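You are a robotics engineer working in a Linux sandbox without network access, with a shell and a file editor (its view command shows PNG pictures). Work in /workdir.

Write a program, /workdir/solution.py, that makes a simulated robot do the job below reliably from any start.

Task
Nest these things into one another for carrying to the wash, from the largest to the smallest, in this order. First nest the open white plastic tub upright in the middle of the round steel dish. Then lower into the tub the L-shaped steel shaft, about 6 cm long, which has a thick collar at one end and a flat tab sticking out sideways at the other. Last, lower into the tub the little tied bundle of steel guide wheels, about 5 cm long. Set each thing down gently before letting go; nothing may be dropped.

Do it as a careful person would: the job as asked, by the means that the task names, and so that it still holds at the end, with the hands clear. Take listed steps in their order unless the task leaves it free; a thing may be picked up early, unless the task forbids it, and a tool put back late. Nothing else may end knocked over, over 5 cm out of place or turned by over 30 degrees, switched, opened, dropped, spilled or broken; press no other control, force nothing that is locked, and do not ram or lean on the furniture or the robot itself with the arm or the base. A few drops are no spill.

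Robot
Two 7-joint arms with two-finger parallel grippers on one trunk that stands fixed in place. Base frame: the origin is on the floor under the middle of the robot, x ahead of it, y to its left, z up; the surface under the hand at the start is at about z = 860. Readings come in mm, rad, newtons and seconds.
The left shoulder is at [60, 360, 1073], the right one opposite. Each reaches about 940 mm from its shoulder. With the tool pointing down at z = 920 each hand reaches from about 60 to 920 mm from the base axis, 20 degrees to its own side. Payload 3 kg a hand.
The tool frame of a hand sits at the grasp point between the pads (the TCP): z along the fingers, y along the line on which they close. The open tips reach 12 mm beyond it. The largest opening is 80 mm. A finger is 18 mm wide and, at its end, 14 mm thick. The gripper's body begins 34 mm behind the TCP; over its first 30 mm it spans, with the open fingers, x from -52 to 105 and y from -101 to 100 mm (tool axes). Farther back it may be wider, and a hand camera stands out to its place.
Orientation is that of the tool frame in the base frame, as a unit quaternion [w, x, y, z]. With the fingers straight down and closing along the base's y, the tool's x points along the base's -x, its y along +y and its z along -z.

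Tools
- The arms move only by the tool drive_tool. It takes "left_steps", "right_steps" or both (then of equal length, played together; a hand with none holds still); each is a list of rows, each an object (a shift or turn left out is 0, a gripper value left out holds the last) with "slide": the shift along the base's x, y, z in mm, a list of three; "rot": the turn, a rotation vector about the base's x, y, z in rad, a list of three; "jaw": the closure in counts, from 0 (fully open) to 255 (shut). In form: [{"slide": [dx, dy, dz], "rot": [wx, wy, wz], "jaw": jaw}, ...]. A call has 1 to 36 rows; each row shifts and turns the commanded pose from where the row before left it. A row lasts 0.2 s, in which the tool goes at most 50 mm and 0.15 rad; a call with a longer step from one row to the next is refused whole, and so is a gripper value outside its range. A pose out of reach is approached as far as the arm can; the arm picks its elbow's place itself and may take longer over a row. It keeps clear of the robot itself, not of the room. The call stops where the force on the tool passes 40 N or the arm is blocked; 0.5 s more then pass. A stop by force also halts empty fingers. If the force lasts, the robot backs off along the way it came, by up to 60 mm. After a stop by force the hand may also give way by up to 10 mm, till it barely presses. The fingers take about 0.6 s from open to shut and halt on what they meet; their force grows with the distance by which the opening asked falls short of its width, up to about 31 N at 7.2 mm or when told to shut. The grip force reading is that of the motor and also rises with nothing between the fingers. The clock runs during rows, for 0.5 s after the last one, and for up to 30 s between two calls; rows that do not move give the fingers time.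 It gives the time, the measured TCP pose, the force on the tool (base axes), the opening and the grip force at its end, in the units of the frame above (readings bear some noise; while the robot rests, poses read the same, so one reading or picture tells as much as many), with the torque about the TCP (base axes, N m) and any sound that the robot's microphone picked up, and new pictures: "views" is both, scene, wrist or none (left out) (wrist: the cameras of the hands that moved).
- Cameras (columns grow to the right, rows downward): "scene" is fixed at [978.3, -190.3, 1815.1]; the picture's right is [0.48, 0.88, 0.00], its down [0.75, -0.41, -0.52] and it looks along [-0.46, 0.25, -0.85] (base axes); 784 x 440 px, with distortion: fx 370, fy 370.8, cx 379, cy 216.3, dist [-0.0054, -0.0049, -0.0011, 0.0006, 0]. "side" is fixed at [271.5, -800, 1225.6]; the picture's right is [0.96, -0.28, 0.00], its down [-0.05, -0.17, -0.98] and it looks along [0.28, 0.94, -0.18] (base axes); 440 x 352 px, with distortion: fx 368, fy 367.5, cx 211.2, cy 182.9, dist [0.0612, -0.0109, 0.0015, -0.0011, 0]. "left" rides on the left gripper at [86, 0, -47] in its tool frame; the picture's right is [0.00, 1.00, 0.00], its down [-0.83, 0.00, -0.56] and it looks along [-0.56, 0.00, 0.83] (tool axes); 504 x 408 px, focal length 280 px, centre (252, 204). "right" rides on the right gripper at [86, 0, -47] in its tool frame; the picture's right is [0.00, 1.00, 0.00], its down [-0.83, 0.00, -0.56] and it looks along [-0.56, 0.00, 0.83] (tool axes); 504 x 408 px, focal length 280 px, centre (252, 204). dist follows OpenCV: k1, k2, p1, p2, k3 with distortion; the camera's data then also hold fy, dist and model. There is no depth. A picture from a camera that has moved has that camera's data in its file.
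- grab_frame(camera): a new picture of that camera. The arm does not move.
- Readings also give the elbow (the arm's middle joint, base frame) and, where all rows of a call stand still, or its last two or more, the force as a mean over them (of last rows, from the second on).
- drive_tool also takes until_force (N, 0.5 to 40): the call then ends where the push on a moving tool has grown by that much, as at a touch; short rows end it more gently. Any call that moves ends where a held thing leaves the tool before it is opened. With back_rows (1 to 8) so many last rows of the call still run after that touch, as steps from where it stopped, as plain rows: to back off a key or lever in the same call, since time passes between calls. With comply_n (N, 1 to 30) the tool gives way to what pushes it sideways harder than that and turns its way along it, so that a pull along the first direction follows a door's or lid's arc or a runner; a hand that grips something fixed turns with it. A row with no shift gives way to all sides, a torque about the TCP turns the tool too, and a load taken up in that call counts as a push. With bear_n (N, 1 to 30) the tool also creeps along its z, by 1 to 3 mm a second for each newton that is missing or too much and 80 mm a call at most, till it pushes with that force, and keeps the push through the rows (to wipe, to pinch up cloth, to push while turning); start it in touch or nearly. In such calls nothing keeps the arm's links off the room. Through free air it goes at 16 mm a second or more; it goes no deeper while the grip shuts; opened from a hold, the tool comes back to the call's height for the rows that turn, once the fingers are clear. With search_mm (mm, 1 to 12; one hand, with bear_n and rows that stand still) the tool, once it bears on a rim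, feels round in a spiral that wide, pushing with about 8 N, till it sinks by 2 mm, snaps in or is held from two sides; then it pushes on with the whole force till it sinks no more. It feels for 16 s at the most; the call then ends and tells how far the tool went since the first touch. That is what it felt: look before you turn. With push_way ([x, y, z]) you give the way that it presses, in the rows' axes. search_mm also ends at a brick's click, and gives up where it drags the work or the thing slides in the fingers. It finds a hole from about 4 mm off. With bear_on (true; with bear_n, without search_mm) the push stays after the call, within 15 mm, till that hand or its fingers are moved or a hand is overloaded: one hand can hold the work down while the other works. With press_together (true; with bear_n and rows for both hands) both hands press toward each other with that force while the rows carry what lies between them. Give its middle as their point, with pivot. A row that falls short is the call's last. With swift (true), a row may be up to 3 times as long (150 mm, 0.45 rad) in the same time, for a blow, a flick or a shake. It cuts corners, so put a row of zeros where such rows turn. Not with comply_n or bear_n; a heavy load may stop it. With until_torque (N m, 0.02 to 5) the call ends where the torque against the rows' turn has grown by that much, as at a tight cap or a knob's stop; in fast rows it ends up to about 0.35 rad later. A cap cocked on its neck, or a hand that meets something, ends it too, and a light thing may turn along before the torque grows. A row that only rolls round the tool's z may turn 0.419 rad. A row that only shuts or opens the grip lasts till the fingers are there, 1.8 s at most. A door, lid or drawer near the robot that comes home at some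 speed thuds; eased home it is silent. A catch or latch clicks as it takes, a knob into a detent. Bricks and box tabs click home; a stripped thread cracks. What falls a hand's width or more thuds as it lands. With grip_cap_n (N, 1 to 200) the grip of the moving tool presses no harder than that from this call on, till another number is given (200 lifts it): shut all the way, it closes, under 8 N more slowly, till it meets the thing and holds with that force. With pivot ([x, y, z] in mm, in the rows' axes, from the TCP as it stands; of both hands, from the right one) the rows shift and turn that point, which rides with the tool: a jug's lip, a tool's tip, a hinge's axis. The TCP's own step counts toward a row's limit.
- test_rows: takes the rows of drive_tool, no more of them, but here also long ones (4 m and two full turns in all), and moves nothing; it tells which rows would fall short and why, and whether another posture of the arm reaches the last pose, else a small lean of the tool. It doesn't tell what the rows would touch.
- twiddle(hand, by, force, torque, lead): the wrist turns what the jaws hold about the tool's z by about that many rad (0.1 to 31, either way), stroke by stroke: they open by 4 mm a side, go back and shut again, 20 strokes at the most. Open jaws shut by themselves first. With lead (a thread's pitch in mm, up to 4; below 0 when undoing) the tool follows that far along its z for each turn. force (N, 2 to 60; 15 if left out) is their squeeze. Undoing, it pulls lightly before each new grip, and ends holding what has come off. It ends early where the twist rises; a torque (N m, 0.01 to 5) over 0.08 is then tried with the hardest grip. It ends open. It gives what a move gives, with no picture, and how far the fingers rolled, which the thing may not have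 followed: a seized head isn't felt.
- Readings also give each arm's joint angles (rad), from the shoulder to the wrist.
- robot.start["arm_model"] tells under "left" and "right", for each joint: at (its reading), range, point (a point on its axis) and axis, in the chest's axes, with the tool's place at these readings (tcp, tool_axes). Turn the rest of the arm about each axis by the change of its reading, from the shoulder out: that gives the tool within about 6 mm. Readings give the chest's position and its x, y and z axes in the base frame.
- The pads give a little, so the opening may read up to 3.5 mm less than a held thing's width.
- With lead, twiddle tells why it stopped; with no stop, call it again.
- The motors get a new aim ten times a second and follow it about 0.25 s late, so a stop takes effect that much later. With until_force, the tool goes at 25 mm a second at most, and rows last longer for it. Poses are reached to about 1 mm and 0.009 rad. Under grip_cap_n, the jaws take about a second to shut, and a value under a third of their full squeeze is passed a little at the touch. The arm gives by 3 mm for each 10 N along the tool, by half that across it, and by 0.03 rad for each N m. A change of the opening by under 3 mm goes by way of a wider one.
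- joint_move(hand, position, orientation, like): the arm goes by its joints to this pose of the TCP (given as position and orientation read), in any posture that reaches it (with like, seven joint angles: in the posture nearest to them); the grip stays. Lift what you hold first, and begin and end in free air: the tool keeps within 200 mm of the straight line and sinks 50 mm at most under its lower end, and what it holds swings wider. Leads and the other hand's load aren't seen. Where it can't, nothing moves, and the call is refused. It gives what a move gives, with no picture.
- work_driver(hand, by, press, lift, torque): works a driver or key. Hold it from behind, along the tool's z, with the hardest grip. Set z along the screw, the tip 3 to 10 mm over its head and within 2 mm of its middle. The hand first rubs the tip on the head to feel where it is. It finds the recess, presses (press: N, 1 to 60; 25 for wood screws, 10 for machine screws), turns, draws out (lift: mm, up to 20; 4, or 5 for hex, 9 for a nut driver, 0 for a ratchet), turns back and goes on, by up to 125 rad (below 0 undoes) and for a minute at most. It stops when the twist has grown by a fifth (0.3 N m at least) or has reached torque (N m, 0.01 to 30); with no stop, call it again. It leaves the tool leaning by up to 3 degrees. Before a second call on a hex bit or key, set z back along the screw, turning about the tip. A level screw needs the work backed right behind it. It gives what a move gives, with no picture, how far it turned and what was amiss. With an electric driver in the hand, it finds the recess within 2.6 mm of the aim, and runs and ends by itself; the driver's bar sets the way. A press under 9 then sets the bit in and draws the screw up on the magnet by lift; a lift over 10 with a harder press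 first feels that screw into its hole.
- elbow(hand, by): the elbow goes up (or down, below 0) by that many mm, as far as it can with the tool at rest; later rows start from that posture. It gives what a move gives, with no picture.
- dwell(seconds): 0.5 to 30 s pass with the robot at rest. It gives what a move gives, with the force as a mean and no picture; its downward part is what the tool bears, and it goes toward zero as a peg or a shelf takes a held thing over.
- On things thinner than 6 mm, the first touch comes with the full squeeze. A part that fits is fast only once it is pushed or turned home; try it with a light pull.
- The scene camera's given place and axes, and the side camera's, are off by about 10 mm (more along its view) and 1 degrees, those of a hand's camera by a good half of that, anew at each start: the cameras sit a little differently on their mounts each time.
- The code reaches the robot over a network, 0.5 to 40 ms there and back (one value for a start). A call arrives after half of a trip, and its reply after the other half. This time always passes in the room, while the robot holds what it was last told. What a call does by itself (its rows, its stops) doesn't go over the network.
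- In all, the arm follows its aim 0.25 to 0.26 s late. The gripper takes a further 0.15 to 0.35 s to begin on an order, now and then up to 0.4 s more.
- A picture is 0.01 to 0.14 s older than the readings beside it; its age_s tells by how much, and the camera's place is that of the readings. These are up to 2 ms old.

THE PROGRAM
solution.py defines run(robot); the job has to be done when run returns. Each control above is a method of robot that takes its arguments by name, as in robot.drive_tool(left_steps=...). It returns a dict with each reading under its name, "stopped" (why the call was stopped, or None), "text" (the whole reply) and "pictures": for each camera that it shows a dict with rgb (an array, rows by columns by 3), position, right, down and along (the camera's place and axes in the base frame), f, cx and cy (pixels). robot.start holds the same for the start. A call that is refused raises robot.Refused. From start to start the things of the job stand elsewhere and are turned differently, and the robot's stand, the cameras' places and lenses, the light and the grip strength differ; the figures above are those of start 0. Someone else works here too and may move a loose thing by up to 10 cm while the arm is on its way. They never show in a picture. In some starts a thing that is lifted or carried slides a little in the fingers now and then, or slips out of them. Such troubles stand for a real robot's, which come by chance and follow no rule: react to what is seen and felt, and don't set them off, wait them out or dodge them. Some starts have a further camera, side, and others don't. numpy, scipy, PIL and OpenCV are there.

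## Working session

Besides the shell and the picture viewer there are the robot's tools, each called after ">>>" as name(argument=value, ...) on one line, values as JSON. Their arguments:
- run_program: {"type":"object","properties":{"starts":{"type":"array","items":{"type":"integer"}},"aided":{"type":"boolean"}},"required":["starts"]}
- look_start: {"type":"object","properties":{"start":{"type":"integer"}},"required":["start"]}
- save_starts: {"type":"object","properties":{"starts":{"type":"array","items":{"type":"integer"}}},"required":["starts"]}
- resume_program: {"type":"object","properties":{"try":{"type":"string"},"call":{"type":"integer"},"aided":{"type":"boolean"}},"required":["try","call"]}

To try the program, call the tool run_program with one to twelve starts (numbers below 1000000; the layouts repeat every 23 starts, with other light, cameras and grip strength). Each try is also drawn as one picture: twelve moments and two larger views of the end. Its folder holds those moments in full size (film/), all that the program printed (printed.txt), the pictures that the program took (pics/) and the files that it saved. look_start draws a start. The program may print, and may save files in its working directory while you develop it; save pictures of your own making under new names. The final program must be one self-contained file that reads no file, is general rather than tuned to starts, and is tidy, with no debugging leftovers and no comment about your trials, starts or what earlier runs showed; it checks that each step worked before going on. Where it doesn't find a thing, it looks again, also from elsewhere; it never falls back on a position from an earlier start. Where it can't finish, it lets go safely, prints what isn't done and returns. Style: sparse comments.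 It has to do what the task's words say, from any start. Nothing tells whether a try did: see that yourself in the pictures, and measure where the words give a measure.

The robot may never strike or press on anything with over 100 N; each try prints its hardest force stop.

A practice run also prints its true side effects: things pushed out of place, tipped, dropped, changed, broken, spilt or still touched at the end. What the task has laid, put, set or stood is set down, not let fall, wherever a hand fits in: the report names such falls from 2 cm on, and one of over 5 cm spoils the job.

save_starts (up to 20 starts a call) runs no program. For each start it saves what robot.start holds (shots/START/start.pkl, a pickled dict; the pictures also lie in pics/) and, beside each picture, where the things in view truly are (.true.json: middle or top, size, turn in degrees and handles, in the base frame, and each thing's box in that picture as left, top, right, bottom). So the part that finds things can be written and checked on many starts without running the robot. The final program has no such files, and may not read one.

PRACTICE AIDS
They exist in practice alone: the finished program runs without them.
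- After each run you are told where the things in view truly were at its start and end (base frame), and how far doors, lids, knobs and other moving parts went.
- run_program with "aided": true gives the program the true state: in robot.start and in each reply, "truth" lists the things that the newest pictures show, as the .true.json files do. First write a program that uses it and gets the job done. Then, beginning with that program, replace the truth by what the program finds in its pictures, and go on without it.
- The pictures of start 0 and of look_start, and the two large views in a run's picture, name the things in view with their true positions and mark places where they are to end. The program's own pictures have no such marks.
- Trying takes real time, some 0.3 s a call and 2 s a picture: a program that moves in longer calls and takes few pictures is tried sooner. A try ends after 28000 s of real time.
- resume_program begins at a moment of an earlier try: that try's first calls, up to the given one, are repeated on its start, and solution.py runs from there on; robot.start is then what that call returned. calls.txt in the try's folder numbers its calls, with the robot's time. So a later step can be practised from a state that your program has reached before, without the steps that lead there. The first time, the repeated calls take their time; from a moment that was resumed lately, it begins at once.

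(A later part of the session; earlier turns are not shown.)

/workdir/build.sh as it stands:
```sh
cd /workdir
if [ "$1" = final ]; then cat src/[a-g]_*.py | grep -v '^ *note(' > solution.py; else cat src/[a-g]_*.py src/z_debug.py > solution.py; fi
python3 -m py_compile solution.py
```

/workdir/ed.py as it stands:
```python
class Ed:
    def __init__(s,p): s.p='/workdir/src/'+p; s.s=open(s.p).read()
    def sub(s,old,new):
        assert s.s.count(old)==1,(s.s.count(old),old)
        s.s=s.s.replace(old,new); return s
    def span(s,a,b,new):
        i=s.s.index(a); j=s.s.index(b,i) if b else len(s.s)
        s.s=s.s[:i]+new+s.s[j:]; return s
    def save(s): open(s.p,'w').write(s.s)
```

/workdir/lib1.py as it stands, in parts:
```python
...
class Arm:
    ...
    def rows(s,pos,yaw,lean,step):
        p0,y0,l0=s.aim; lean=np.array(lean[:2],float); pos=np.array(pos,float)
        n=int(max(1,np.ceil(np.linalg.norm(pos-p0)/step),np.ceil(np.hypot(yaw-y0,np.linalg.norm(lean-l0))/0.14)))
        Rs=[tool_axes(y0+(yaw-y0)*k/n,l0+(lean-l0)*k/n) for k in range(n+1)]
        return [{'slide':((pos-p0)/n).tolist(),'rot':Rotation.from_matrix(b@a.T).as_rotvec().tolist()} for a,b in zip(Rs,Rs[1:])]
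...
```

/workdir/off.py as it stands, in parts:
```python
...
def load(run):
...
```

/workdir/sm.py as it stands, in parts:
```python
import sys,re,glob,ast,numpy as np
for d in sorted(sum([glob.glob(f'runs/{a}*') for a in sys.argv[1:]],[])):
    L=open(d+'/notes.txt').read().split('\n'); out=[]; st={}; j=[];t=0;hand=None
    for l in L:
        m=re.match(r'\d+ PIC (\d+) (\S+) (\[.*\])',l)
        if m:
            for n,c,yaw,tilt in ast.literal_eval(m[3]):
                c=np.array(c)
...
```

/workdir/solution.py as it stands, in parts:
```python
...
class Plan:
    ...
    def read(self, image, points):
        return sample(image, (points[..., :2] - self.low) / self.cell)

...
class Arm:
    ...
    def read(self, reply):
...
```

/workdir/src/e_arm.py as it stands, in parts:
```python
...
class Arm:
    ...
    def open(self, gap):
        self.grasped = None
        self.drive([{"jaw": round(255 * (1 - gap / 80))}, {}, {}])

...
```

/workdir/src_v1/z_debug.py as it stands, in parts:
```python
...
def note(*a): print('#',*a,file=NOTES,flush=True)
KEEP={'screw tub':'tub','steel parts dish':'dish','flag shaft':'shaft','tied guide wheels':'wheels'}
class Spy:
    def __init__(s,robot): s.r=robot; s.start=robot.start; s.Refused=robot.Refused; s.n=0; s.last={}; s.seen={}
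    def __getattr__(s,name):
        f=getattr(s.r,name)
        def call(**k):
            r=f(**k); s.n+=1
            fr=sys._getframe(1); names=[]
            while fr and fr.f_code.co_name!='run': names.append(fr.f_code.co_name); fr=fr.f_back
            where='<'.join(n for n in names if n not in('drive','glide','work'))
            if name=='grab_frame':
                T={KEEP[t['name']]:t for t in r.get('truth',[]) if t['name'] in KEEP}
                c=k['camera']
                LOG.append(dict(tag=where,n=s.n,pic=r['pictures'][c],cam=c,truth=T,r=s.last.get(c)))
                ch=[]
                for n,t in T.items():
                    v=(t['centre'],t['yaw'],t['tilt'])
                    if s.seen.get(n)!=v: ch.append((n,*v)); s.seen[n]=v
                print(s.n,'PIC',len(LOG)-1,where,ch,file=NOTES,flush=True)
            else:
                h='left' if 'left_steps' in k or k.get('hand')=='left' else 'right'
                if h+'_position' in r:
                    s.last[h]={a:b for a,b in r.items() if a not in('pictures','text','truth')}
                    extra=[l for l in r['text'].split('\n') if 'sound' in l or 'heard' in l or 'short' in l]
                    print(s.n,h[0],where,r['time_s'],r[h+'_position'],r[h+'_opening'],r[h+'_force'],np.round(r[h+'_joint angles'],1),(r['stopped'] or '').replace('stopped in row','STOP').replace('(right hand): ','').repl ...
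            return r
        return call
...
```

```bash
cd /workdir && python3 sm.py 012; grep -h "# lower" runs/012*/notes.txt | cut -c1-150
```

```text
012/217 124.5 g2.7 z-1 s:0,0,32,4 z-2 g20.2 L+0/+12 falls12 w:1,0,14,0 z-2 g7.8 L+1/+4 | off 0 [[10,11,885],[-6,26,893]] j1 -0.2 j3 1.0 j7 -3.0
012/225 131.7 g4.6 z-2 s:0,0,18,0 z-3 g20.2 L+1/+8 falls11 w:1,0,0,0 z-2 g7.1 L+6/+10 fallw6 | off 5 [[2,-11,885],[15,-15,895]] j1 -0.2 j3 0.8 j7 -3.1
012/226 124.6 g2.8 z-1 s:0,12,34,4 z-2 g20.1 L+0/+13 falls7 w:1,0,18,0 z-4 g7.2 falls7 L+2/+7 | off 2 [[8,12,885],[-3,28,895]] j1 -0.2 j3 0.9 j7 -3.0
012/231 148.1 g4.7 z-1 s:0,0,28,0 z-1 g20.0 L+1/+11 falls11 w:1,0,10,0 z-2 g7.3 L+11/+24 L+6/+10 fallw4 | off 6 [[-13,-3,885],[-10,-18,895]] j1 -0.3 j3 0.8 j7 -3.0
012/248 133.1 g4.3 z-1 s:0,0,18,0 z-3 g20.0 L-0/+7 falls6 w:1,0,0,0 z-3 g7.4 L-0/+6 fallw6 | off 2 [[-7,-9,892],[17,-7,893]] j1 -0.1 j3 0.7 j7 -3.1
012/249 123.2 g2.9 z-2 s:0,12,34,4 z-3 g22.1 L-3/+10 falls10 w:1,0,18,0 z-4 g7.2 L-1/+4 | off 1 [[13,5,887],[-4,25,893]] j1 -0.3 j3 1.0 j7 -3.0
# lower shaft [ -4.    -0.   -22.19] 0.4022676403311557 [0. 0. 0.] 10.767314787134277 True [ 0.81 -0.54  0.44] [ 0.81 -0.54 12.25] 
# lower wheels [-20.    0.  -30.4] -1.3973891428718022 [0. 0. 0.] 4.886704487445229 True [-1.48 -0.25  0.77] [-1.48 -0.25  4.37] 
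# lower shaft [ -6.    -1.5  -26.51] -2.1432003947762754 [0.08 0.19 0.  ] 7.340628289119712 True [0.67 0.16 0.75] [0.67 0.16 8.24] 
# lower wheels [ 20.     1.5  -30.05] -0.9405954094199709 [0.04 0.1  0.  ] -1.8902480767098426 True [0.18 0.95 5.85] [0.18 0.95 9.8 ] 
# lower shaft [ -4.     0.   -20.94] 0.3325869926617563 [0. 0. 0.] 10.526101525894632 True [ 0.83 -0.95  0.33] [ 0.83 -0.95 13.38] 
# lower wheels [-18.     0.   -29.31] -1.46773836757612 [0. 0. 0.] 5.337361366893562 True [0.19 1.6  2.08] [0.19 1.6  6.77] 
# lower shaft [ -2.    -1.5  -23.87] -3.0827091399749404 [0.09 0.13 0.  ] 7.642919524320273 True [-0.22  1.22  0.93] [-0.22  1.22 11.06] 
# lower wheels [ 22.     1.5  -21.26] 0.36672383277737586 [0.15 0.22 0.  ] -2.8584147370697672 True [ 0.02  0.28 10.92] [ 0.02  0.28 23.65] 
# lower wheels [ 24.     0.   -30.18] -2.033564773267711 [0. 0. 0.] -8.240849867802456 True [-0.13  1.    6.26] [-0.13  1.   10.08] 
# lower shaft [ -8.    -1.5  -26.72] -2.141826174950972 [0.08 0.19 0.  ] 7.013907708788403 True [-0.71 -0.57 -0.08] [-0.71 -0.57  7.2 ] 
# lower wheels [ 20.     3.   -27.47] -0.7914627820071971 [0.06 0.14 0.  ] -3.724052469562435 True [-0.44  0.94 -0.38] [-0.44  0.94  6.15] 
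# lower shaft [ -4.    -0.   -21.48] 0.33291348830892364 [0. 0. 0.] 10.25590230549227 True [ 0.57 -0.71 -2.69] [ 0.57 -0.71  9.83] 
# lower wheels [-18.    -0.   -28.63] -1.3166907261879537 [0. 0. 0.] 5.610051911027018 True [ 0.88  0.5  -1.03] [0.88 0.5  4.34] 
```

```bash
cd /workdir && cat t12.py; cat > t18.py <<'E'
import pickle,glob,sys,numpy as np
from scipy.spatial.transform import Rotation as R
for d in sorted(sum([glob.glob(f'runs/{a}*') for a in sys.argv[1:]],[])):
    L=pickle.load(open(d+'/log.pkl','rb')); out=[]
    for name,lo,hi in(('tub',2,6),('shaft',17,24),('wheels',6.5,9)):
        P=[]
        for l in L:
            r=l['r']
            if r and name in l['truth'] and lo<r['right_opening']<hi and ('past_held' in l['tag'] or 'pick_part' in l['tag'] or l['tag'].startswith('look<set_tub')):
                w,x,y,z=r['right_orientation']; A=R.from_quat([x,y,z,w]).as_matrix()
                p=(np.array(l['truth'][name]['centre'])-r['right_position'])@A
                if np.linalg.norm(p)<70: P.append(p)
        if P: out.append(f"{name[0]}{np.ptp(P,axis=0).max():.1f}")
    print(d[5:].replace('_start','/'),*out,end=' | ')
E
python3 t18.py 011 012
```

```text
import pickle,glob,numpy as np,sys
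from scipy.spatial.transform import Rotation
np.set_printoptions(suppress=True,linewidth=200,precision=1)
T=[];D=[]
for d in sorted(sum([glob.glob(f'runs/{a}*') for a in sys.argv[1:]],[])):
    L=pickle.load(open(d+'/log.pkl','rb')); H={}
    for l in L:
        r=l['r']; w,x,y,z=r['right_orientation']; A=Rotation.from_quat([x,y,z,w]).as_matrix(); g=r['right_opening']
        n='tub' if 1<g<5.5 else 'wheels' if 6<g<9 else 'shaft' if 19<g<22.5 and not H.get('wheels') and ('lower' in l['tag'] or 'shaft' in l['truth'] and l['truth']['shaft']['centre'][2]>880) else None
        if n in l['truth']:
            c=np.array(l['truth'][n]['centre'],float)
            if n=='tub': c[2]+=33.5
            h=(c-r['right_position'])@A
            if np.linalg.norm(h)<60: H.setdefault(n,[]).append(h)
    T.append(H['tub'][0]); D.append([np.abs(np.array(v)-v[0]).max() for k,v in H.items()])
T=np.array(T); print(T.mean(0),T.std(0)); print([round(max(x),1) for x in D])
011/201 t0.6 s1.0 w0.7 | 011/202 t0.8 s0.8 w1.3 | 011/203 t0.3 s0.8 w0.5 | 011/204 t0.3 s0.5 w0.5 | 011/205 t0.3 s0.7 w0.7 | 011/206 t0.7 s0.9 w1.0 | 011/207 t0.7 s0.8 w0.8 | 011/208 t0.4 s0.5 w1.1 | 011/209 t0.7 s1.0 w0.9 | 011/210 t0.2 s0.6 w0.6 | 011/211 t0.5 s0.8 w0.8 | 011/212 t0.5 s0.5 w0.7 | 012/217 t0.5 s0.8 w1.0 | 012/225 t0.8 s0.6 w0.7 | 012/226 t0.2 s0.9 w0.9 | 012/231 t0.8 s0.6 w0.7 | 012/248 t0.6 s0.5 w0.6 | 012/249 t0.6 s0.7 w0.7 | 
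```

```bash
cd /workdir && python3 - <<'E'
from ed import Ed
e=Ed('z_debug.py')
e.sub("class Spy:",'''DROPS={}
class Spy:''')
e.sub("s.last={}; s.seen={}",'''s.last={}; s.seen={}; s.drop=None
    def test_drop(s,k,where):
        if s.drop is None and s.n>=4:
            t=s.seen.get('tub'); s.drop=DROPS.get(int(t[0][0])*1000+int(t[0][1]),()) if t else ()
        if not s.drop or 'right_steps' not in k: return None
        name,tag,share=s.drop; gap=s.last['right']['right_opening']
        lo,hi={'tub':(1,5.5),'shaft':(17,24),'wheels':(6,9)}[name]
        if not(lo<gap<hi and where.startswith(tag[0])): return None
        if tag[1]: s.drop=(name,(tag[0],tag[1]-1),share); return None
        s.drop=(); rows=k['right_steps']; n=int(round(share*len(rows)))
        if n: s.r.drive_tool(right_steps=rows[:n])
        s.r.drive_tool(right_steps=[{'jaw':round(255*(1-(gap+5)/80))},{},{},{}])
        r=dict(s.r.drive_tool(right_steps=[{'jaw':255},{}])); r['stopped']='TESTDROP'; note('TESTDROP',name,r['right_position'])
        return r''')
e.sub("            r=f(**k); s.n+=1\n","            s.n+=1\n")
e.sub("            if name=='grab_frame':\n","            r=s.test_drop(k,where) or f(**k)\n            if name=='grab_frame':\n")
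e.sub("DROPS={}","DROPS={}\n#DROPS")
e.save()
open('drops.py','w').write('''import sys
LAY={0:(425,-8),1:(395,-57),2:(379,-155),3:(458,-45),4:(357,-113),5:(458,21),6:(352,-1),7:(401,-64),8:(359,-156),9:(465,-112),10:(511,-64),11:(333,-66),12:(357,-67),13:(436,114),14:(462,-146),15:(383,-84),16:(356,-34),17:(325,-115),20:(424,-53),21:(411,-65),22:(507,131)}
C=eval(sys.argv[1]); D={}
for l,(name,leg,share) in C.items():
    D[LAY[l][0]*1000+LAY[l][1]]=(name,('move<set_tub' if name=='tub' else 'move<over_tub',leg),share)
s=open('solution.py').read().replace('#DROPS','DROPS='+repr(D)); open('solution.py','w').write(s)
''')
E
sh build.sh && python3 drops.py "{0:('tub',0,0),2:('tub',0,.72),3:('tub',0,1),5:('shaft',0,0),6:('shaft',0,.75),8:('wheels',0,0),9:('wheels',0,.8),11:('wheels',1,1)}" && grep DROPS= solution.py
```

```text
DROPS={}
DROPS={424992: ('tub', ('move<set_tub', 0), 0), 378845: ('tub', ('move<set_tub', 0), 0.72), 457955: ('tub', ('move<set_tub', 0), 1), 458021: ('shaft', ('move<over_tub', 0), 0), 351999: ('shaft', ('move<over_tub', 0), 0.75), 358844: ('wheels', ('move<over_tub', 0), 0), 464888: ('wheels', ('move<over_tub', 0), 0.8), 332934: ('wheels', ('move<over_tub', 1), 1)}
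```

>>> run_program(starts=[0,2,3,5,6,8,9,11], aided=true)

```text
start 0: the program ran to its end; ended at 134 s after 91 calls; force stops 0; side effects: none; picture: runs/013_start0/film.png
truly, at the start (base frame, mm): screw tub middle [425.0, -8.0, 894.0], turned 23.0 degrees; steel parts dish middle [347.0, 283.0, 881.0], turned -86.0 degrees; flag shaft middle [904.0, -74.0, 869.0], turned -9.0 degrees; tied guide wheels middle [835.0, -70.0, 875.0], turned 97.0 degrees; lifting lever middle [629.0, 521.0, 1044.0], turned to 0.0 degrees (shut 0.0, open 30.0); bagged timing belt middle [677.0, -259.0, 865.0], turned 6.0 degrees; bagged timing belt middle [670.0, -130.0, 865.0], turned 16.0 degrees; bagged timing belt middle [709.0, -177.0, 863.0], turned -22.0 degrees; bagged timing belt top middle [731.0, -260.0, 863.0], turned to 0.0 degrees (shut 0.0, open 70.0); bagged timing belt middle [666.0, -58.0, 867.0], turned -11.0 degrees; bagged timing belt top middle [717.0, -116.0, 863.0], turned to 0.0 degrees (shut 0.0, open 70.0); bagged timing belt top middle [753.0, -199.0, 862.0], turned to 0.0 degrees (shut 0.0, open 70.0); bagged guide strips middle [756.0, 169.0, 864.0], turned 14.0 degrees; bagged adjusting bolt middle [723.0, 112.0, 865.0], turned -7.0 degrees; bagged timing belt top middle [718.0, -65.0, 866.0], turned to 0.0 degrees (shut 0.0, open 70.0); bagged guide strips top middle [795.0, 181.0, 862.0], turned to 0.0 degrees (shut 0.0, open 70.0)
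truly, at the end (base frame, mm): screw tub middle [349.0, 280.0, 908.0], turned 44.0 degrees; steel parts dish middle [347.0, 283.0, 881.0], turned -86.0 degrees; flag shaft middle [348.0, 291.0, 885.0], turned 40.0 degrees; tied guide wheels middle [340.0, 308.0, 895.0], turned 22.0 degrees; lifting lever middle [629.0, 521.0, 1044.0], turned to 0.0 degrees (shut 0.0, open 30.0); gauge spindle middle [639.0, 585.0, 998.0], slid to -0.0 (shut 0.0, open 30.0)
truly, parts that move: lifting lever turns from 0 (shut) to 30 (open) degrees: 0 at the start, 0 to 0 on the way, 0 at the end; bagged timing belt top turns from 0 (shut) to 70 (open) degrees: 0 at the start, 0 to 0 on the way, 0 at the end; bagged timing belt top turns from 0 (shut) to 70 (open) degrees: 0 at the start, 0 to 0 on the way, 0 at the end; bagged timing belt top turns from 0 (shut) to 70 (open) degrees: 0 at the start, 0 to 0 on the way, 0 at the end; bagged timing belt top turns from 0 (shut) to 70 (open) degrees: 0 at the start, 0 to 0 on the way, 0 at the end; bagged guide strips top turns from 0 (shut) to 70 (open) degrees: 0 at the start, 0 to 0 on the way, 0 at the end; bagged timing belt top turns from 0 (shut) to 70 (open) degrees: -0 at the start, -0 to -0 on the way, -0 at the end; bagged timing belt top turns from 0 (shut) to 70 (open) degrees: -0 at the start, -0 to -0 on the way, -0 at the end

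start 2: the program ran to its end; ended at 132 s after 90 calls; force stops 0; side effects: none; picture: runs/013_start2/film.png
truly, at the start (base frame, mm): screw tub middle [379.0, -155.0, 894.0], turned 173.0 degrees; steel parts dish middle [479.0, 142.0, 881.0], turned -50.0 degrees; flag shaft middle [904.0, -174.0, 869.0], turned -9.0 degrees; tied guide wheels middle [835.0, -170.0, 875.0], turned 97.0 degrees; bagged adjusting bolt middle [723.0, 12.0, 865.0], turned -7.0 degrees; long adjusting screw middle [708.0, -56.0, 866.0], turned -33.0 degrees; short adjusting bolt middle [708.0, -64.0, 864.0], turned -25.0 degrees; round spring post middle [728.0, -34.0, 862.0], turned -174.0 degrees; bagged guide strips middle [756.0, 69.0, 864.0], turned 14.0 degrees; long adjusting screw middle [728.0, -40.0, 863.0], turned -173.0 degrees; round spring post middle [742.0, -21.0, 862.0], turned 171.0 degrees; short adjusting bolt middle [690.0, -90.0, 863.0], turned -112.0 degrees; bagged timing belt middle [677.0, -358.0, 865.0], turned 6.0 degrees; bagged adjusting bolt top middle [761.0, 9.0, 863.0], turned to 0.3 degrees (shut 0.0, open 70.0); hex spring post middle [750.0, -28.0, 863.0], turned -9.0 degrees; socket screw middle [702.0, -90.0, 865.0], turned 71.0 degrees
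truly, at the end (base frame, mm): screw tub middle [480.0, 142.0, 908.0], turned -94.0 degrees; steel parts dish middle [479.0, 142.0, 881.0], turned -50.0 degrees; flag shaft middle [488.0, 154.0, 885.0], turned 22.0 degrees; tied guide wheels middle [479.0, 165.0, 895.0], turned 5.0 degrees; lifting lever middle [629.0, 421.0, 1044.0], turned to 0.0 degrees (shut 0.0, open 30.0); bagged adjusting bolt middle [723.0, 12.0, 865.0], turned -7.0 degrees; long adjusting screw middle [708.0, -56.0, 866.0], turned -33.0 degrees; bagged guide strips middle [756.0, 69.0, 864.0], turned 14.0 degrees; short adjusting bolt middle [708.0, -64.0, 864.0], turned -25.0 degrees; gauge spindle middle [639.0, 485.0, 998.0], slid to -0.0 (shut 0.0, open 30.0); short adjusting bolt middle [690.0, -90.0, 863.0], turned -112.0 degrees; round spring post middle [728.0, -34.0, 862.0], turned -174.0 degrees; round spring post middle [742.0, -21.0, 862.0], turned 171.0 degrees; long adjusting screw middle [728.0, -40.0, 863.0], turned -173.0 degrees; hex spring post middle [696.0, -96.0, 863.0], turned -109.0 degrees; bagged adjusting bolt top middle [761.0, 9.0, 863.0], turned to 0.3 degrees (shut 0.0, open 70.0)
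truly, parts that move: bagged adjusting bolt top turns from 0 (shut) to 70 (open) degrees: 0.3 at the start, 0.3 to 0.3 on the way, 0.3 at the end; lifting lever turns from 0 (shut) to 30 (open) degrees: 0 at the start, 0 to 0 on the way, 0 at the end; bagged timing belt top turns from 0 (shut) to 70 (open) degrees: 0 at the start, 0 to 0 on the way, 0 at the end; bagged timing belt top turns from 0 (shut) to 70 (open) degrees: 0 at the start, 0 to 0 on the way, 0 at the end; bagged timing belt top turns from 0 (shut) to 70 (open) degrees: -0 at the start, -0 to -0 on the way, -0 at the end; gauge spindle slides from 0 (shut) to 30 (open) mm: -0 at the start, -0 to -0 on the way, -0 at the end; gauge zero key slides from 0 (shut) to 2 (open) mm: -0 at the start, -0 to -0 on the way, -0 at the end; bagged timing belt top turns from 0 (shut) to 70 (open) degrees: 0 at the start, 0 to 0 on the way, 0 at the end

start 3: the program ran to its end; ended at 136 s after 92 calls; force stops 0; side effects: none; picture: runs/013_start3/film.png
truly, at the start (base frame, mm): screw tub middle [458.0, -45.0, 894.0], turned 91.0 degrees; steel parts dish middle [412.0, 289.0, 881.0], turned -85.0 degrees; flag shaft middle [904.0, -124.0, 869.0], turned -9.0 degrees; tied guide wheels middle [835.0, -120.0, 875.0], turned 97.0 degrees; lifting lever middle [629.0, 471.0, 1044.0], turned to 0.0 degrees (shut 0.0, open 30.0); bagged timing belt middle [670.0, -180.0, 865.0], turned 16.0 degrees; bagged timing belt middle [666.0, -108.0, 867.0], turned -11.0 degrees; bagged timing belt top middle [717.0, -166.0, 863.0], turned to 0.0 degrees (shut 0.0, open 70.0); bagged timing belt middle [709.0, -227.0, 863.0], turned -22.0 degrees; bagged timing belt middle [677.0, -308.0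, 865.0], turned 6.0 degrees; bagged timing belt top middle [718.0, -114.0, 866.0], turned to 0.0 degrees (shut 0.0, open 70.0); hex spring post middle [696.0, -46.0, 863.0], turned -109.0 degrees; short adjusting bolt middle [690.0, -40.0, 863.0], turned -112.0 degrees; socket screw middle [702.0, -40.0, 865.0], turned 71.0 degrees; socket screw middle [707.0, -52.0, 862.0], turned 83.0 degrees; socket screw middle [705.0, -28.0, 862.0], turned 113.0 degrees
truly, at the end (base frame, mm): screw tub middle [414.0, 286.0, 908.0], turned 117.0 degrees; steel parts dish middle [412.0, 289.0, 881.0], turned -85.0 degrees; flag shaft middle [417.0, 298.0, 885.0], turned 33.0 degrees; tied guide wheels middle [408.0, 309.0, 895.0], turned 16.0 degrees; lifting lever middle [629.0, 471.0, 1044.0], turned to 0.0 degrees (shut 0.0, open 30.0); gauge spindle middle [639.0, 535.0, 998.0], slid to -0.0 (shut 0.0, open 30.0); height gauge middle [665.0, 535.0, 967.0], turned -90.0 degrees; bagged adjusting bolt middle [723.0, 62.0, 865.0], turned -7.0 degrees; bagged guide strips middle [756.0, 119.0, 864.0], turned 14.0 degrees
truly, parts that move: lifting lever turns from 0 (shut) to 30 (open) degrees: 0 at the start, 0 to 0 on the way, 0 at the end; bagged timing belt top turns from 0 (shut) to 70 (open) degrees: 0 at the start, 0 to 0 on the way, 0 at the end; bagged timing belt top turns from 0 (shut) to 70 (open) degrees: 0 at the start, 0 to 0 on the way, 0 at the end; gauge spindle slides from 0 (shut) to 30 (open) mm: -0 at the start, -0 to -0 on the way, -0 at the end; gauge zero key slides from 0 (shut) to 2 (open) mm: -0 at the start, -0 to -0 on the way, -0 at the end; bagged timing belt top turns from 0 (shut) to 70 (open) degrees: 0 at the start, 0 to 0 on the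 way, 0 at the end; bagged timing belt top turns from 0 (shut) to 70 (open) degrees: 0 at the start, 0 to 0 on the way, 0 at the end; bagged timing belt top turns from 0 (shut) to 70 (open) degrees: -0 at the start, -0 to -0 on the way, -0 at the end

start 5: the program ran to its end; ended at 130 s after 90 calls; force stops 0; side effects: none; picture: runs/013_start5/film.png
truly, at the start (base frame, mm): screw tub middle [458.0, 21.0, 894.0], turned -30.0 degrees; steel parts dish middle [347.0, 201.0, 881.0], turned 105.0 degrees; flag shaft middle [904.0, -124.0, 869.0], turned -9.0 degrees; tied guide wheels middle [835.0, -120.0, 875.0], turned 97.0 degrees; lifting lever middle [629.0, 471.0, 1044.0], turned to 0.0 degrees (shut 0.0, open 30.0); gauge spindle middle [639.0, 535.0, 998.0], slid to -0.0 (shut 0.0, open 30.0); gauge zero key middle [630.0, 535.0, 985.0], slid to -0.0 (shut 0.0, open 2.0); bagged timing belt middle [670.0, -180.0, 865.0], turned 16.0 degrees; bagged timing belt middle [666.0, -108.0, 867.0], turned -11.0 degrees; bagged timing belt middle [709.0, -227.0, 863.0], turned -22.0 degrees; bagged timing belt top middle [717.0, -166.0, 863.0], turned to 0.0 degrees (shut 0.0, open 70.0); bagged timing belt middle [677.0, -309.0, 865.0], turned 6.0 degrees; bagged timing belt top middle [718.0, -115.0, 866.0], turned to 0.0 degrees (shut 0.0, open 70.0); bagged timing belt top middle [753.0, -249.0, 862.0], turned to 0.0 degrees (shut 0.0, open 70.0); bagged timing belt top middle [731.0, -310.0, 863.0], turned to 0.0 degrees (shut 0.0, open 70.0); hex spring post middle [696.0, -47.0, 863.0], turned -109.0 degrees
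truly, at the end (base frame, mm): screw tub middle [347.0, 196.0, 908.0], turned -15.0 degrees; steel parts dish middle [347.0, 201.0, 881.0], turned 105.0 degrees; flag shaft middle [351.0, 209.0, 885.0], turned 36.0 degrees; tied guide wheels middle [340.0, 221.0, 895.0], turned 20.0 degrees; lifting lever middle [629.0, 471.0, 1044.0], turned to 0.0 degrees (shut 0.0, open 30.0); gauge spindle middle [639.0, 535.0, 998.0], slid to -0.0 (shut 0.0, open 30.0); gauge zero key middle [630.0, 535.0, 985.0], slid to -0.0 (shut 0.0, open 2.0)
truly, parts that move: lifting lever turns from 0 (shut) to 30 (open) degrees: 0 at the start, 0 to 0 on the way, 0 at the end; gauge spindle slides from 0 (shut) to 30 (open) mm: -0 at the start, -0 to -0 on the way, -0 at the end; gauge zero key slides from 0 (shut) to 2 (open) mm: -0 at the start, -0 to -0 on the way, -0 at the end; bagged timing belt top turns from 0 (shut) to 70 (open) degrees: 0 at the start, 0 to 0 on the way, 0 at the end; bagged timing belt top turns from 0 (shut) to 70 (open) degrees: 0 at the start, 0 to 0 on the way, 0 at the end; bagged timing belt top turns from 0 (shut) to 70 (open) degrees: 0 at the start, 0 to 0 on the way, 0 at the end; bagged timing belt top turns from 0 (shut) to 70 (open) degrees: 0 at the start, 0 to 0 on the way, 0 at the end; bagged timing belt top turns from 0 (shut) to 70 (open) degrees: -0 at the start, -0 to -0 on the way, -0 at the end

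start 6: the program ran to its end; ended at 128 s after 89 calls; force stops 0; side effects: none; picture: runs/013_start6/film.png
truly, at the start (base frame, mm): screw tub middle [352.0, -1.0, 894.0], turned 149.0 degrees; steel parts dish middle [296.0, 203.0, 881.0], turned 93.0 degrees; flag shaft middle [854.0, -74.0, 869.0], turned -9.0 degrees; tied guide wheels middle [785.0, -70.0, 875.0], turned 97.0 degrees; bagged timing belt middle [627.0, -259.0, 865.0], turned 6.0 degrees; bagged timing belt middle [659.0, -177.0, 863.0], turned -22.0 degrees; bagged timing belt top middle [681.0, -260.0, 863.0], turned to 0.0 degrees (shut 0.0, open 70.0); bagged timing belt middle [620.0, -130.0, 865.0], turned 16.0 degrees; bagged timing belt top middle [703.0, -199.0, 862.0], turned to 0.0 degrees (shut 0.0, open 70.0); bagged timing belt top middle [667.0, -116.0, 863.0], turned to 0.0 degrees (shut 0.0, open 70.0); bagged timing belt top middle [736.0, -249.0, 862.0], turned to -0.0 degrees (shut 0.0, open 70.0); bagged timing belt top middle [751.0, -211.0, 861.0], turned to -0.0 degrees (shut 0.0, open 70.0); bagged timing belt top middle [714.0, -104.0, 861.0], turned to -0.0 degrees (shut 0.0, open 70.0); bagged timing belt top middle [668.0, -65.0, 866.0], turned to 0.0 degrees (shut 0.0, open 70.0); bagged timing belt middle [616.0, -58.0, 867.0], turned -11.0 degrees; red harness wire middle [790.0, -194.0, 866.0]
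truly, at the end (base frame, mm): screw tub middle [299.0, 202.0, 908.0], turned 162.0 degrees; steel parts dish middle [296.0, 203.0, 881.0], turned 93.0 degrees; flag shaft middle [301.0, 214.0, 885.0], turned 39.0 degrees; tied guide wheels middle [292.0, 225.0, 895.0], turned 24.0 degrees
truly, parts that move: bagged timing belt top turns from 0 (shut) to 70 (open) degrees: 0 at the start, 0 to 0 on the way, 0 at the end; bagged timing belt top turns from 0 (shut) to 70 (open) degrees: 0 at the start, 0 to 0 on the way, 0 at the end; bagged timing belt top turns from 0 (shut) to 70 (open) degrees: 0 at the start, 0 to 0 on the way, 0 at the end; bagged timing belt top turns from 0 (shut) to 70 (open) degrees: -0 at the start, -0 to -0 on the way, -0 at the end; bagged timing belt top turns from 0 (shut) to 70 (open) degrees: -0 at the start, -0 to -0 on the way, -0 at the end; bagged timing belt top turns from 0 (shut) to 70 (open) degrees: -0 at the start, -0 to -0 on the way, -0 at the end; bagged timing belt top turns from 0 (shut) to 70 (open) degrees: 0 at the start, 0 to 0 on the way, 0 at the end; lifting lever turns from 0 (shut) to 30 (open) degrees: 0 at the start, 0 to 0 on the way, 0 at the end

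start 8: the program ran to its end; ended at 144 s after 95 calls; force stops 0; side effects: none; picture: runs/013_start8/film.png
truly, at the start (base frame, mm): screw tub middle [359.0, -156.0, 894.0], turned 89.0 degrees; steel parts dish middle [527.0, 252.0, 881.0], turned 110.0 degrees; flag shaft middle [904.0, -174.0, 869.0], turned -9.0 degrees; tied guide wheels middle [835.0, -170.0, 875.0], turned 97.0 degrees; lifting lever middle [629.0, 421.0, 1044.0], turned to 0.0 degrees (shut 0.0, open 30.0); bagged adjusting bolt middle [723.0, 12.0, 865.0], turned -7.0 degrees; bagged guide strips middle [756.0, 69.0, 864.0], turned 14.0 degrees; bagged timing belt middle [677.0, -358.0, 865.0], turned 6.0 degrees; long adjusting screw middle [708.0, -56.0, 866.0], turned -33.0 degrees; short adjusting bolt middle [708.0, -64.0, 864.0], turned -25.0 degrees; round spring post middle [728.0, -34.0, 862.0], turned -174.0 degrees; round spring post middle [742.0, -21.0, 862.0], turned 171.0 degrees; socket screw middle [770.0, 32.0, 862.0], turned 157.0 degrees; long adjusting screw middle [728.0, -40.0, 863.0], turned -173.0 degrees; gauge spindle middle [639.0, 485.0, 998.0], slid to -0.0 (shut 0.0, open 30.0); short adjusting bolt middle [690.0, -90.0, 863.0], turned -112.0 degrees
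truly, at the end (base frame, mm): screw tub middle [529.0, 249.0, 908.0], turned -102.0 degrees; steel parts dish middle [527.0, 252.0, 881.0], turned 111.0 degrees; flag shaft middle [535.0, 262.0, 885.0], turned 25.0 degrees; tied guide wheels middle [529.0, 276.0, 895.0], turned 9.0 degrees; lifting lever middle [629.0, 421.0, 1044.0], turned to 0.0 degrees (shut 0.0, open 30.0); gauge spindle middle [639.0, 485.0, 998.0], slid to -0.0 (shut 0.0, open 30.0); height gauge middle [665.0, 485.0, 967.0], turned -90.0 degrees; bagged guide strips middle [756.0, 69.0, 864.0], turned 14.0 degrees; bagged adjusting bolt middle [723.0, 12.0, 865.0], turned -7.0 degrees; bagged guide strips top middle [795.0, 81.0, 862.0], turned to 0.0 degrees (shut 0.0, open 70.0); long adjusting screw middle [708.0, -56.0, 866.0], turned -33.0 degrees; bagged pink foam middle [828.0, 153.0, 871.0], turned -92.0 degrees; round spring post middle [728.0, -34.0, 862.0], turned -174.0 degrees; round spring post middle [742.0, -21.0, 862.0], turned 171.0 degrees; short adjusting bolt middle [708.0, -64.0, 864.0], turned -25.0 degrees; bagged pink foam top middle [827.0, 109.0, 864.0], turned to 0.0 degrees (shut 0.0, open 70.0)
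truly, parts that move: lifting lever turns from 0 (shut) to 30 (open) degrees: 0 at the start, 0 to 0 on the way, 0 at the end; gauge spindle slides from 0 (shut) to 30 (open) mm: -0 at the start, -0 to -0 on the way, -0 at the end; bagged timing belt top turns from 0 (shut) to 70 (open) degrees: 0 at the start, 0 to 0 on the way, 0 at the end; bagged timing belt top turns from 0 (shut) to 70 (open) degrees: 0 at the start, 0 to 0 on the way, 0 at the end; bagged timing belt top turns from 0 (shut) to 70 (open) degrees: 0 at the start, 0 to 0 on the way, 0 at the end; bagged timing belt top turns from 0 (shut) to 70 (open) degrees: -0 at the start, -0 to -0 on the way, -0 at the end; bagged timing belt top turns from 0 (shut) to 70 (open) degrees: -0 at the start, -0 to -0 on the way, -0 at the end; bagged timing belt top turns from 0 (shut) to 70 (open) degrees: 0 at the start, 0 to 0 on the way, 0 at the end

start 9: the program ran to its end; ended at 128 s after 92 calls; force stops 0; side effects: none; picture: runs/013_start9/film.png
truly, at the start (base frame, mm): screw tub middle [465.0, -112.0, 894.0], turned -22.0 degrees; steel parts dish middle [359.0, 114.0, 881.0], turned -111.0 degrees; flag shaft middle [854.0, -124.0, 869.0], turned -9.0 degrees; tied guide wheels middle [785.0, -120.0, 875.0], turned 97.0 degrees; bagged adjusting bolt middle [673.0, 62.0, 865.0], turned -7.0 degrees; long adjusting screw middle [658.0, -6.0, 866.0], turned -33.0 degrees; short adjusting bolt middle [658.0, -14.0, 864.0], turned -25.0 degrees; round spring post middle [678.0, 16.0, 862.0], turned -174.0 degrees; short adjusting bolt middle [640.0, -40.0, 863.0], turned -112.0 degrees; long adjusting screw middle [678.0, 10.0, 863.0], turned -173.0 degrees;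 round spring post middle [692.0, 29.0, 862.0], turned 171.0 degrees; socket screw middle [655.0, -28.0, 862.0], turned 113.0 degrees; socket screw middle [652.0, -40.0, 865.0], turned 71.0 degrees; hex spring post middle [646.0, -46.0, 863.0], turned -109.0 degrees; bagged guide strips middle [706.0, 119.0, 864.0], turned 14.0 degrees; hex spring post middle [700.0, 22.0, 863.0], turned -9.0 degrees
truly, at the end (base frame, mm): screw tub middle [359.0, 112.0, 908.0], turned 5.0 degrees; steel parts dish middle [359.0, 114.0, 881.0], turned -111.0 degrees; flag shaft middle [361.0, 122.0, 885.0], turned 31.0 degrees; tied guide wheels middle [353.0, 136.0, 895.0], turned 14.0 degrees; lifting lever middle [579.0, 471.0, 1044.0], turned to 0.0 degrees (shut 0.0, open 30.0); gauge spindle middle [589.0, 535.0, 998.0], slid to -0.0 (shut 0.0, open 30.0); bagged adjusting bolt middle [673.0, 62.0, 865.0], turned -7.0 degrees; long adjusting screw middle [658.0, -6.0, 866.0], turned -33.0 degrees; short adjusting bolt middle [658.0, -14.0, 864.0], turned -25.0 degrees; short adjusting bolt middle [640.0, -40.0, 863.0], turned -112.0 degrees; hex spring post middle [646.0, -46.0, 863.0], turned -109.0 degrees; socket screw middle [655.0, -28.0, 862.0], turned 113.0 degrees; socket screw middle [652.0, -40.0, 865.0], turned 71.0 degrees; round spring post middle [678.0, 16.0, 862.0], turned -174.0 degrees; socket screw middle [652.0, -49.0, 862.0], turned 82.0 degrees; long adjusting screw middle [678.0, 10.0, 863.0], turned -173.0 degrees
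truly, parts that move: lifting lever turns from 0 (shut) to 30 (open) degrees: 0 at the start, 0 to 0 on the way, 0 at the end; bagged timing belt top turns from 0 (shut) to 70 (open) degrees: 0 at the start, 0 to 0 on the way, 0 at the end; gauge spindle slides from 0 (shut) to 30 (open) mm: -0 at the start, -0 to -0 on the way, -0 at the end; bagged timing belt top turns from 0 (shut) to 70 (open) degrees: 0 at the start, 0 to 0 on the way, 0 at the end; bagged timing belt top turns from 0 (shut) to 70 (open) degrees: 0 at the start, 0 to 0 on the way, 0 at the end; stop unit plunger slides from 0 (shut) to 5 (open) mm: -0 at the start, -0 to -0 on the way, -0 at the end; bagged timing belt top turns from 0 (shut) to 70 (open) degrees: 0 at the start, 0 to 0 on the way, 0 at the end; bagged timing belt top turns from 0 (shut) to 70 (open) degrees: -0 at the start, -0 to -0 on the way, -0 at the end

start 11: the program ran to its end; ended at 131 s after 90 calls; force stops 0; side effects: none; picture: runs/013_start11/film.png
truly, at the start (base frame, mm): screw tub middle [333.0, -66.0, 894.0], turned -152.0 degrees; steel parts dish middle [438.0, 234.0, 881.0], turned -58.0 degrees; flag shaft middle [854.0, -174.0, 869.0], turned -9.0 degrees; tied guide wheels middle [785.0, -170.0, 875.0], turned 97.0 degrees; lifting lever middle [579.0, 421.0, 1044.0], turned to 0.0 degrees (shut 0.0, open 30.0); bagged guide strips middle [706.0, 69.0, 864.0], turned 14.0 degrees; bagged pink foam middle [778.0, 153.0, 871.0], turned -92.0 degrees; bagged guide strips top middle [745.0, 81.0, 862.0], turned to 0.0 degrees (shut 0.0, open 70.0); bagged adjusting bolt middle [673.0, 12.0, 865.0], turned -7.0 degrees; bagged timing belt middle [620.0, -230.0, 865.0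], turned 16.0 degrees; bagged timing belt middle [659.0, -277.0, 863.0], turned -22.0 degrees; bagged pink foam top middle [777.0, 109.0, 864.0], turned to 0.0 degrees (shut 0.0, open 70.0); socket screw middle [720.0, 32.0, 862.0], turned 157.0 degrees; bagged timing belt middle [627.0, -358.0, 865.0], turned 6.0 degrees; bagged timing belt top middle [667.0, -216.0, 863.0], turned to 0.0 degrees (shut 0.0, open 70.0); bagged adjusting bolt top middle [711.0, 9.0, 863.0], turned to 0.3 degrees (shut 0.0, open 70.0)
truly, at the end (base frame, mm): screw tub middle [439.0, 236.0, 908.0], turned -84.0 degrees; steel parts dish middle [438.0, 234.0, 881.0], turned -58.0 degrees; flag shaft middle [442.0, 246.0, 885.0], turned 30.0 degrees; tied guide wheels middle [436.0, 258.0, 895.0], turned 14.0 degrees; lifting lever middle [579.0, 421.0, 1044.0], turned to 0.0 degrees (shut 0.0, open 30.0); gauge spindle middle [589.0, 485.0, 998.0], slid to -0.0 (shut 0.0, open 30.0); height gauge middle [615.0, 485.0, 967.0], turned -90.0 degrees; bagged adjusting bolt middle [673.0, 12.0, 865.0], turned -7.0 degrees; bagged guide strips middle [706.0, 69.0, 864.0], turned 14.0 degrees; long adjusting screw middle [658.0, -56.0, 866.0], turned -33.0 degrees; socket screw middle [720.0, 32.0, 862.0], turned 157.0 degrees; short adjusting bolt middle [658.0, -64.0, 864.0], turned -25.0 degrees; round spring post middle [678.0, -34.0, 862.0], turned -174.0 degrees; bagged guide strips top middle [745.0, 81.0, 862.0], turned to 0.0 degrees (shut 0.0, open 70.0); bagged adjusting bolt top middle [711.0, 9.0, 863.0], turned to 0.3 degrees (shut 0.0, open 70.0); round spring post middle [692.0, -21.0, 862.0], turned 171.0 degrees
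truly, parts that move: lifting lever turns from 0 (shut) to 30 (open) degrees: 0 at the start, 0 to 0 on the way, 0 at the end; bagged guide strips top turns from 0 (shut) to 70 (open) degrees: 0 at the start, 0 to 0 on the way, 0 at the end; bagged pink foam top turns from 0 (shut) to 70 (open) degrees: 0 at the start, 0 to 0 on the way, 0 at the end; bagged timing belt top turns from 0 (shut) to 70 (open) degrees: 0 at the start, 0 to 0 on the way, 0 at the end; bagged adjusting bolt top turns from 0 (shut) to 70 (open) degrees: 0.3 at the start, 0.3 to 0.3 on the way, 0.3 at the end; bagged timing belt top turns from 0 (shut) to 70 (open) degrees: 0 at the start, 0 to 0 on the way, 0 at the end; bagged timing belt top turns from 0 (shut) to 70 (open) degrees: 0 at the start, 0 to 0 on the way, 0 at the end; bagged timing belt top turns from 0 (shut) to 70 (open) degrees: 0 at the start, 0 to 0 on the way, 0 at the end
```

```bash
cd /workdir && python3 - <<'E'
from ed import Ed
Ed('z_debug.py').sub("if s.drop is None and s.n>=4:","if s.drop is None and 'tub' in s.seen:").save()
E
grep -m2 "move<set_tub\|move<over_tub" runs/013_start0/notes.txt | cut -c1-80; sh build.sh && python3 drops.py "{0:('tub',0,0),2:('tub',0,.72),3:('tub',0,1),5:('shaft',0,0),6:('shaft',0,.75),8:('wheels',0,0),9:('wheels',0,.8),11:('wheels',1,1)}"
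```

```text
25 r move<set_tub<nest_tub<persist 43.4 [329.0, 241.4, 980.2] 4.4 [0.0, -0.5, -1
27 r move<set_tub<nest_tub<persist 45.4 [327.6, 239.9, 957.2] 4.4 [-0.2, -0.2, -
```

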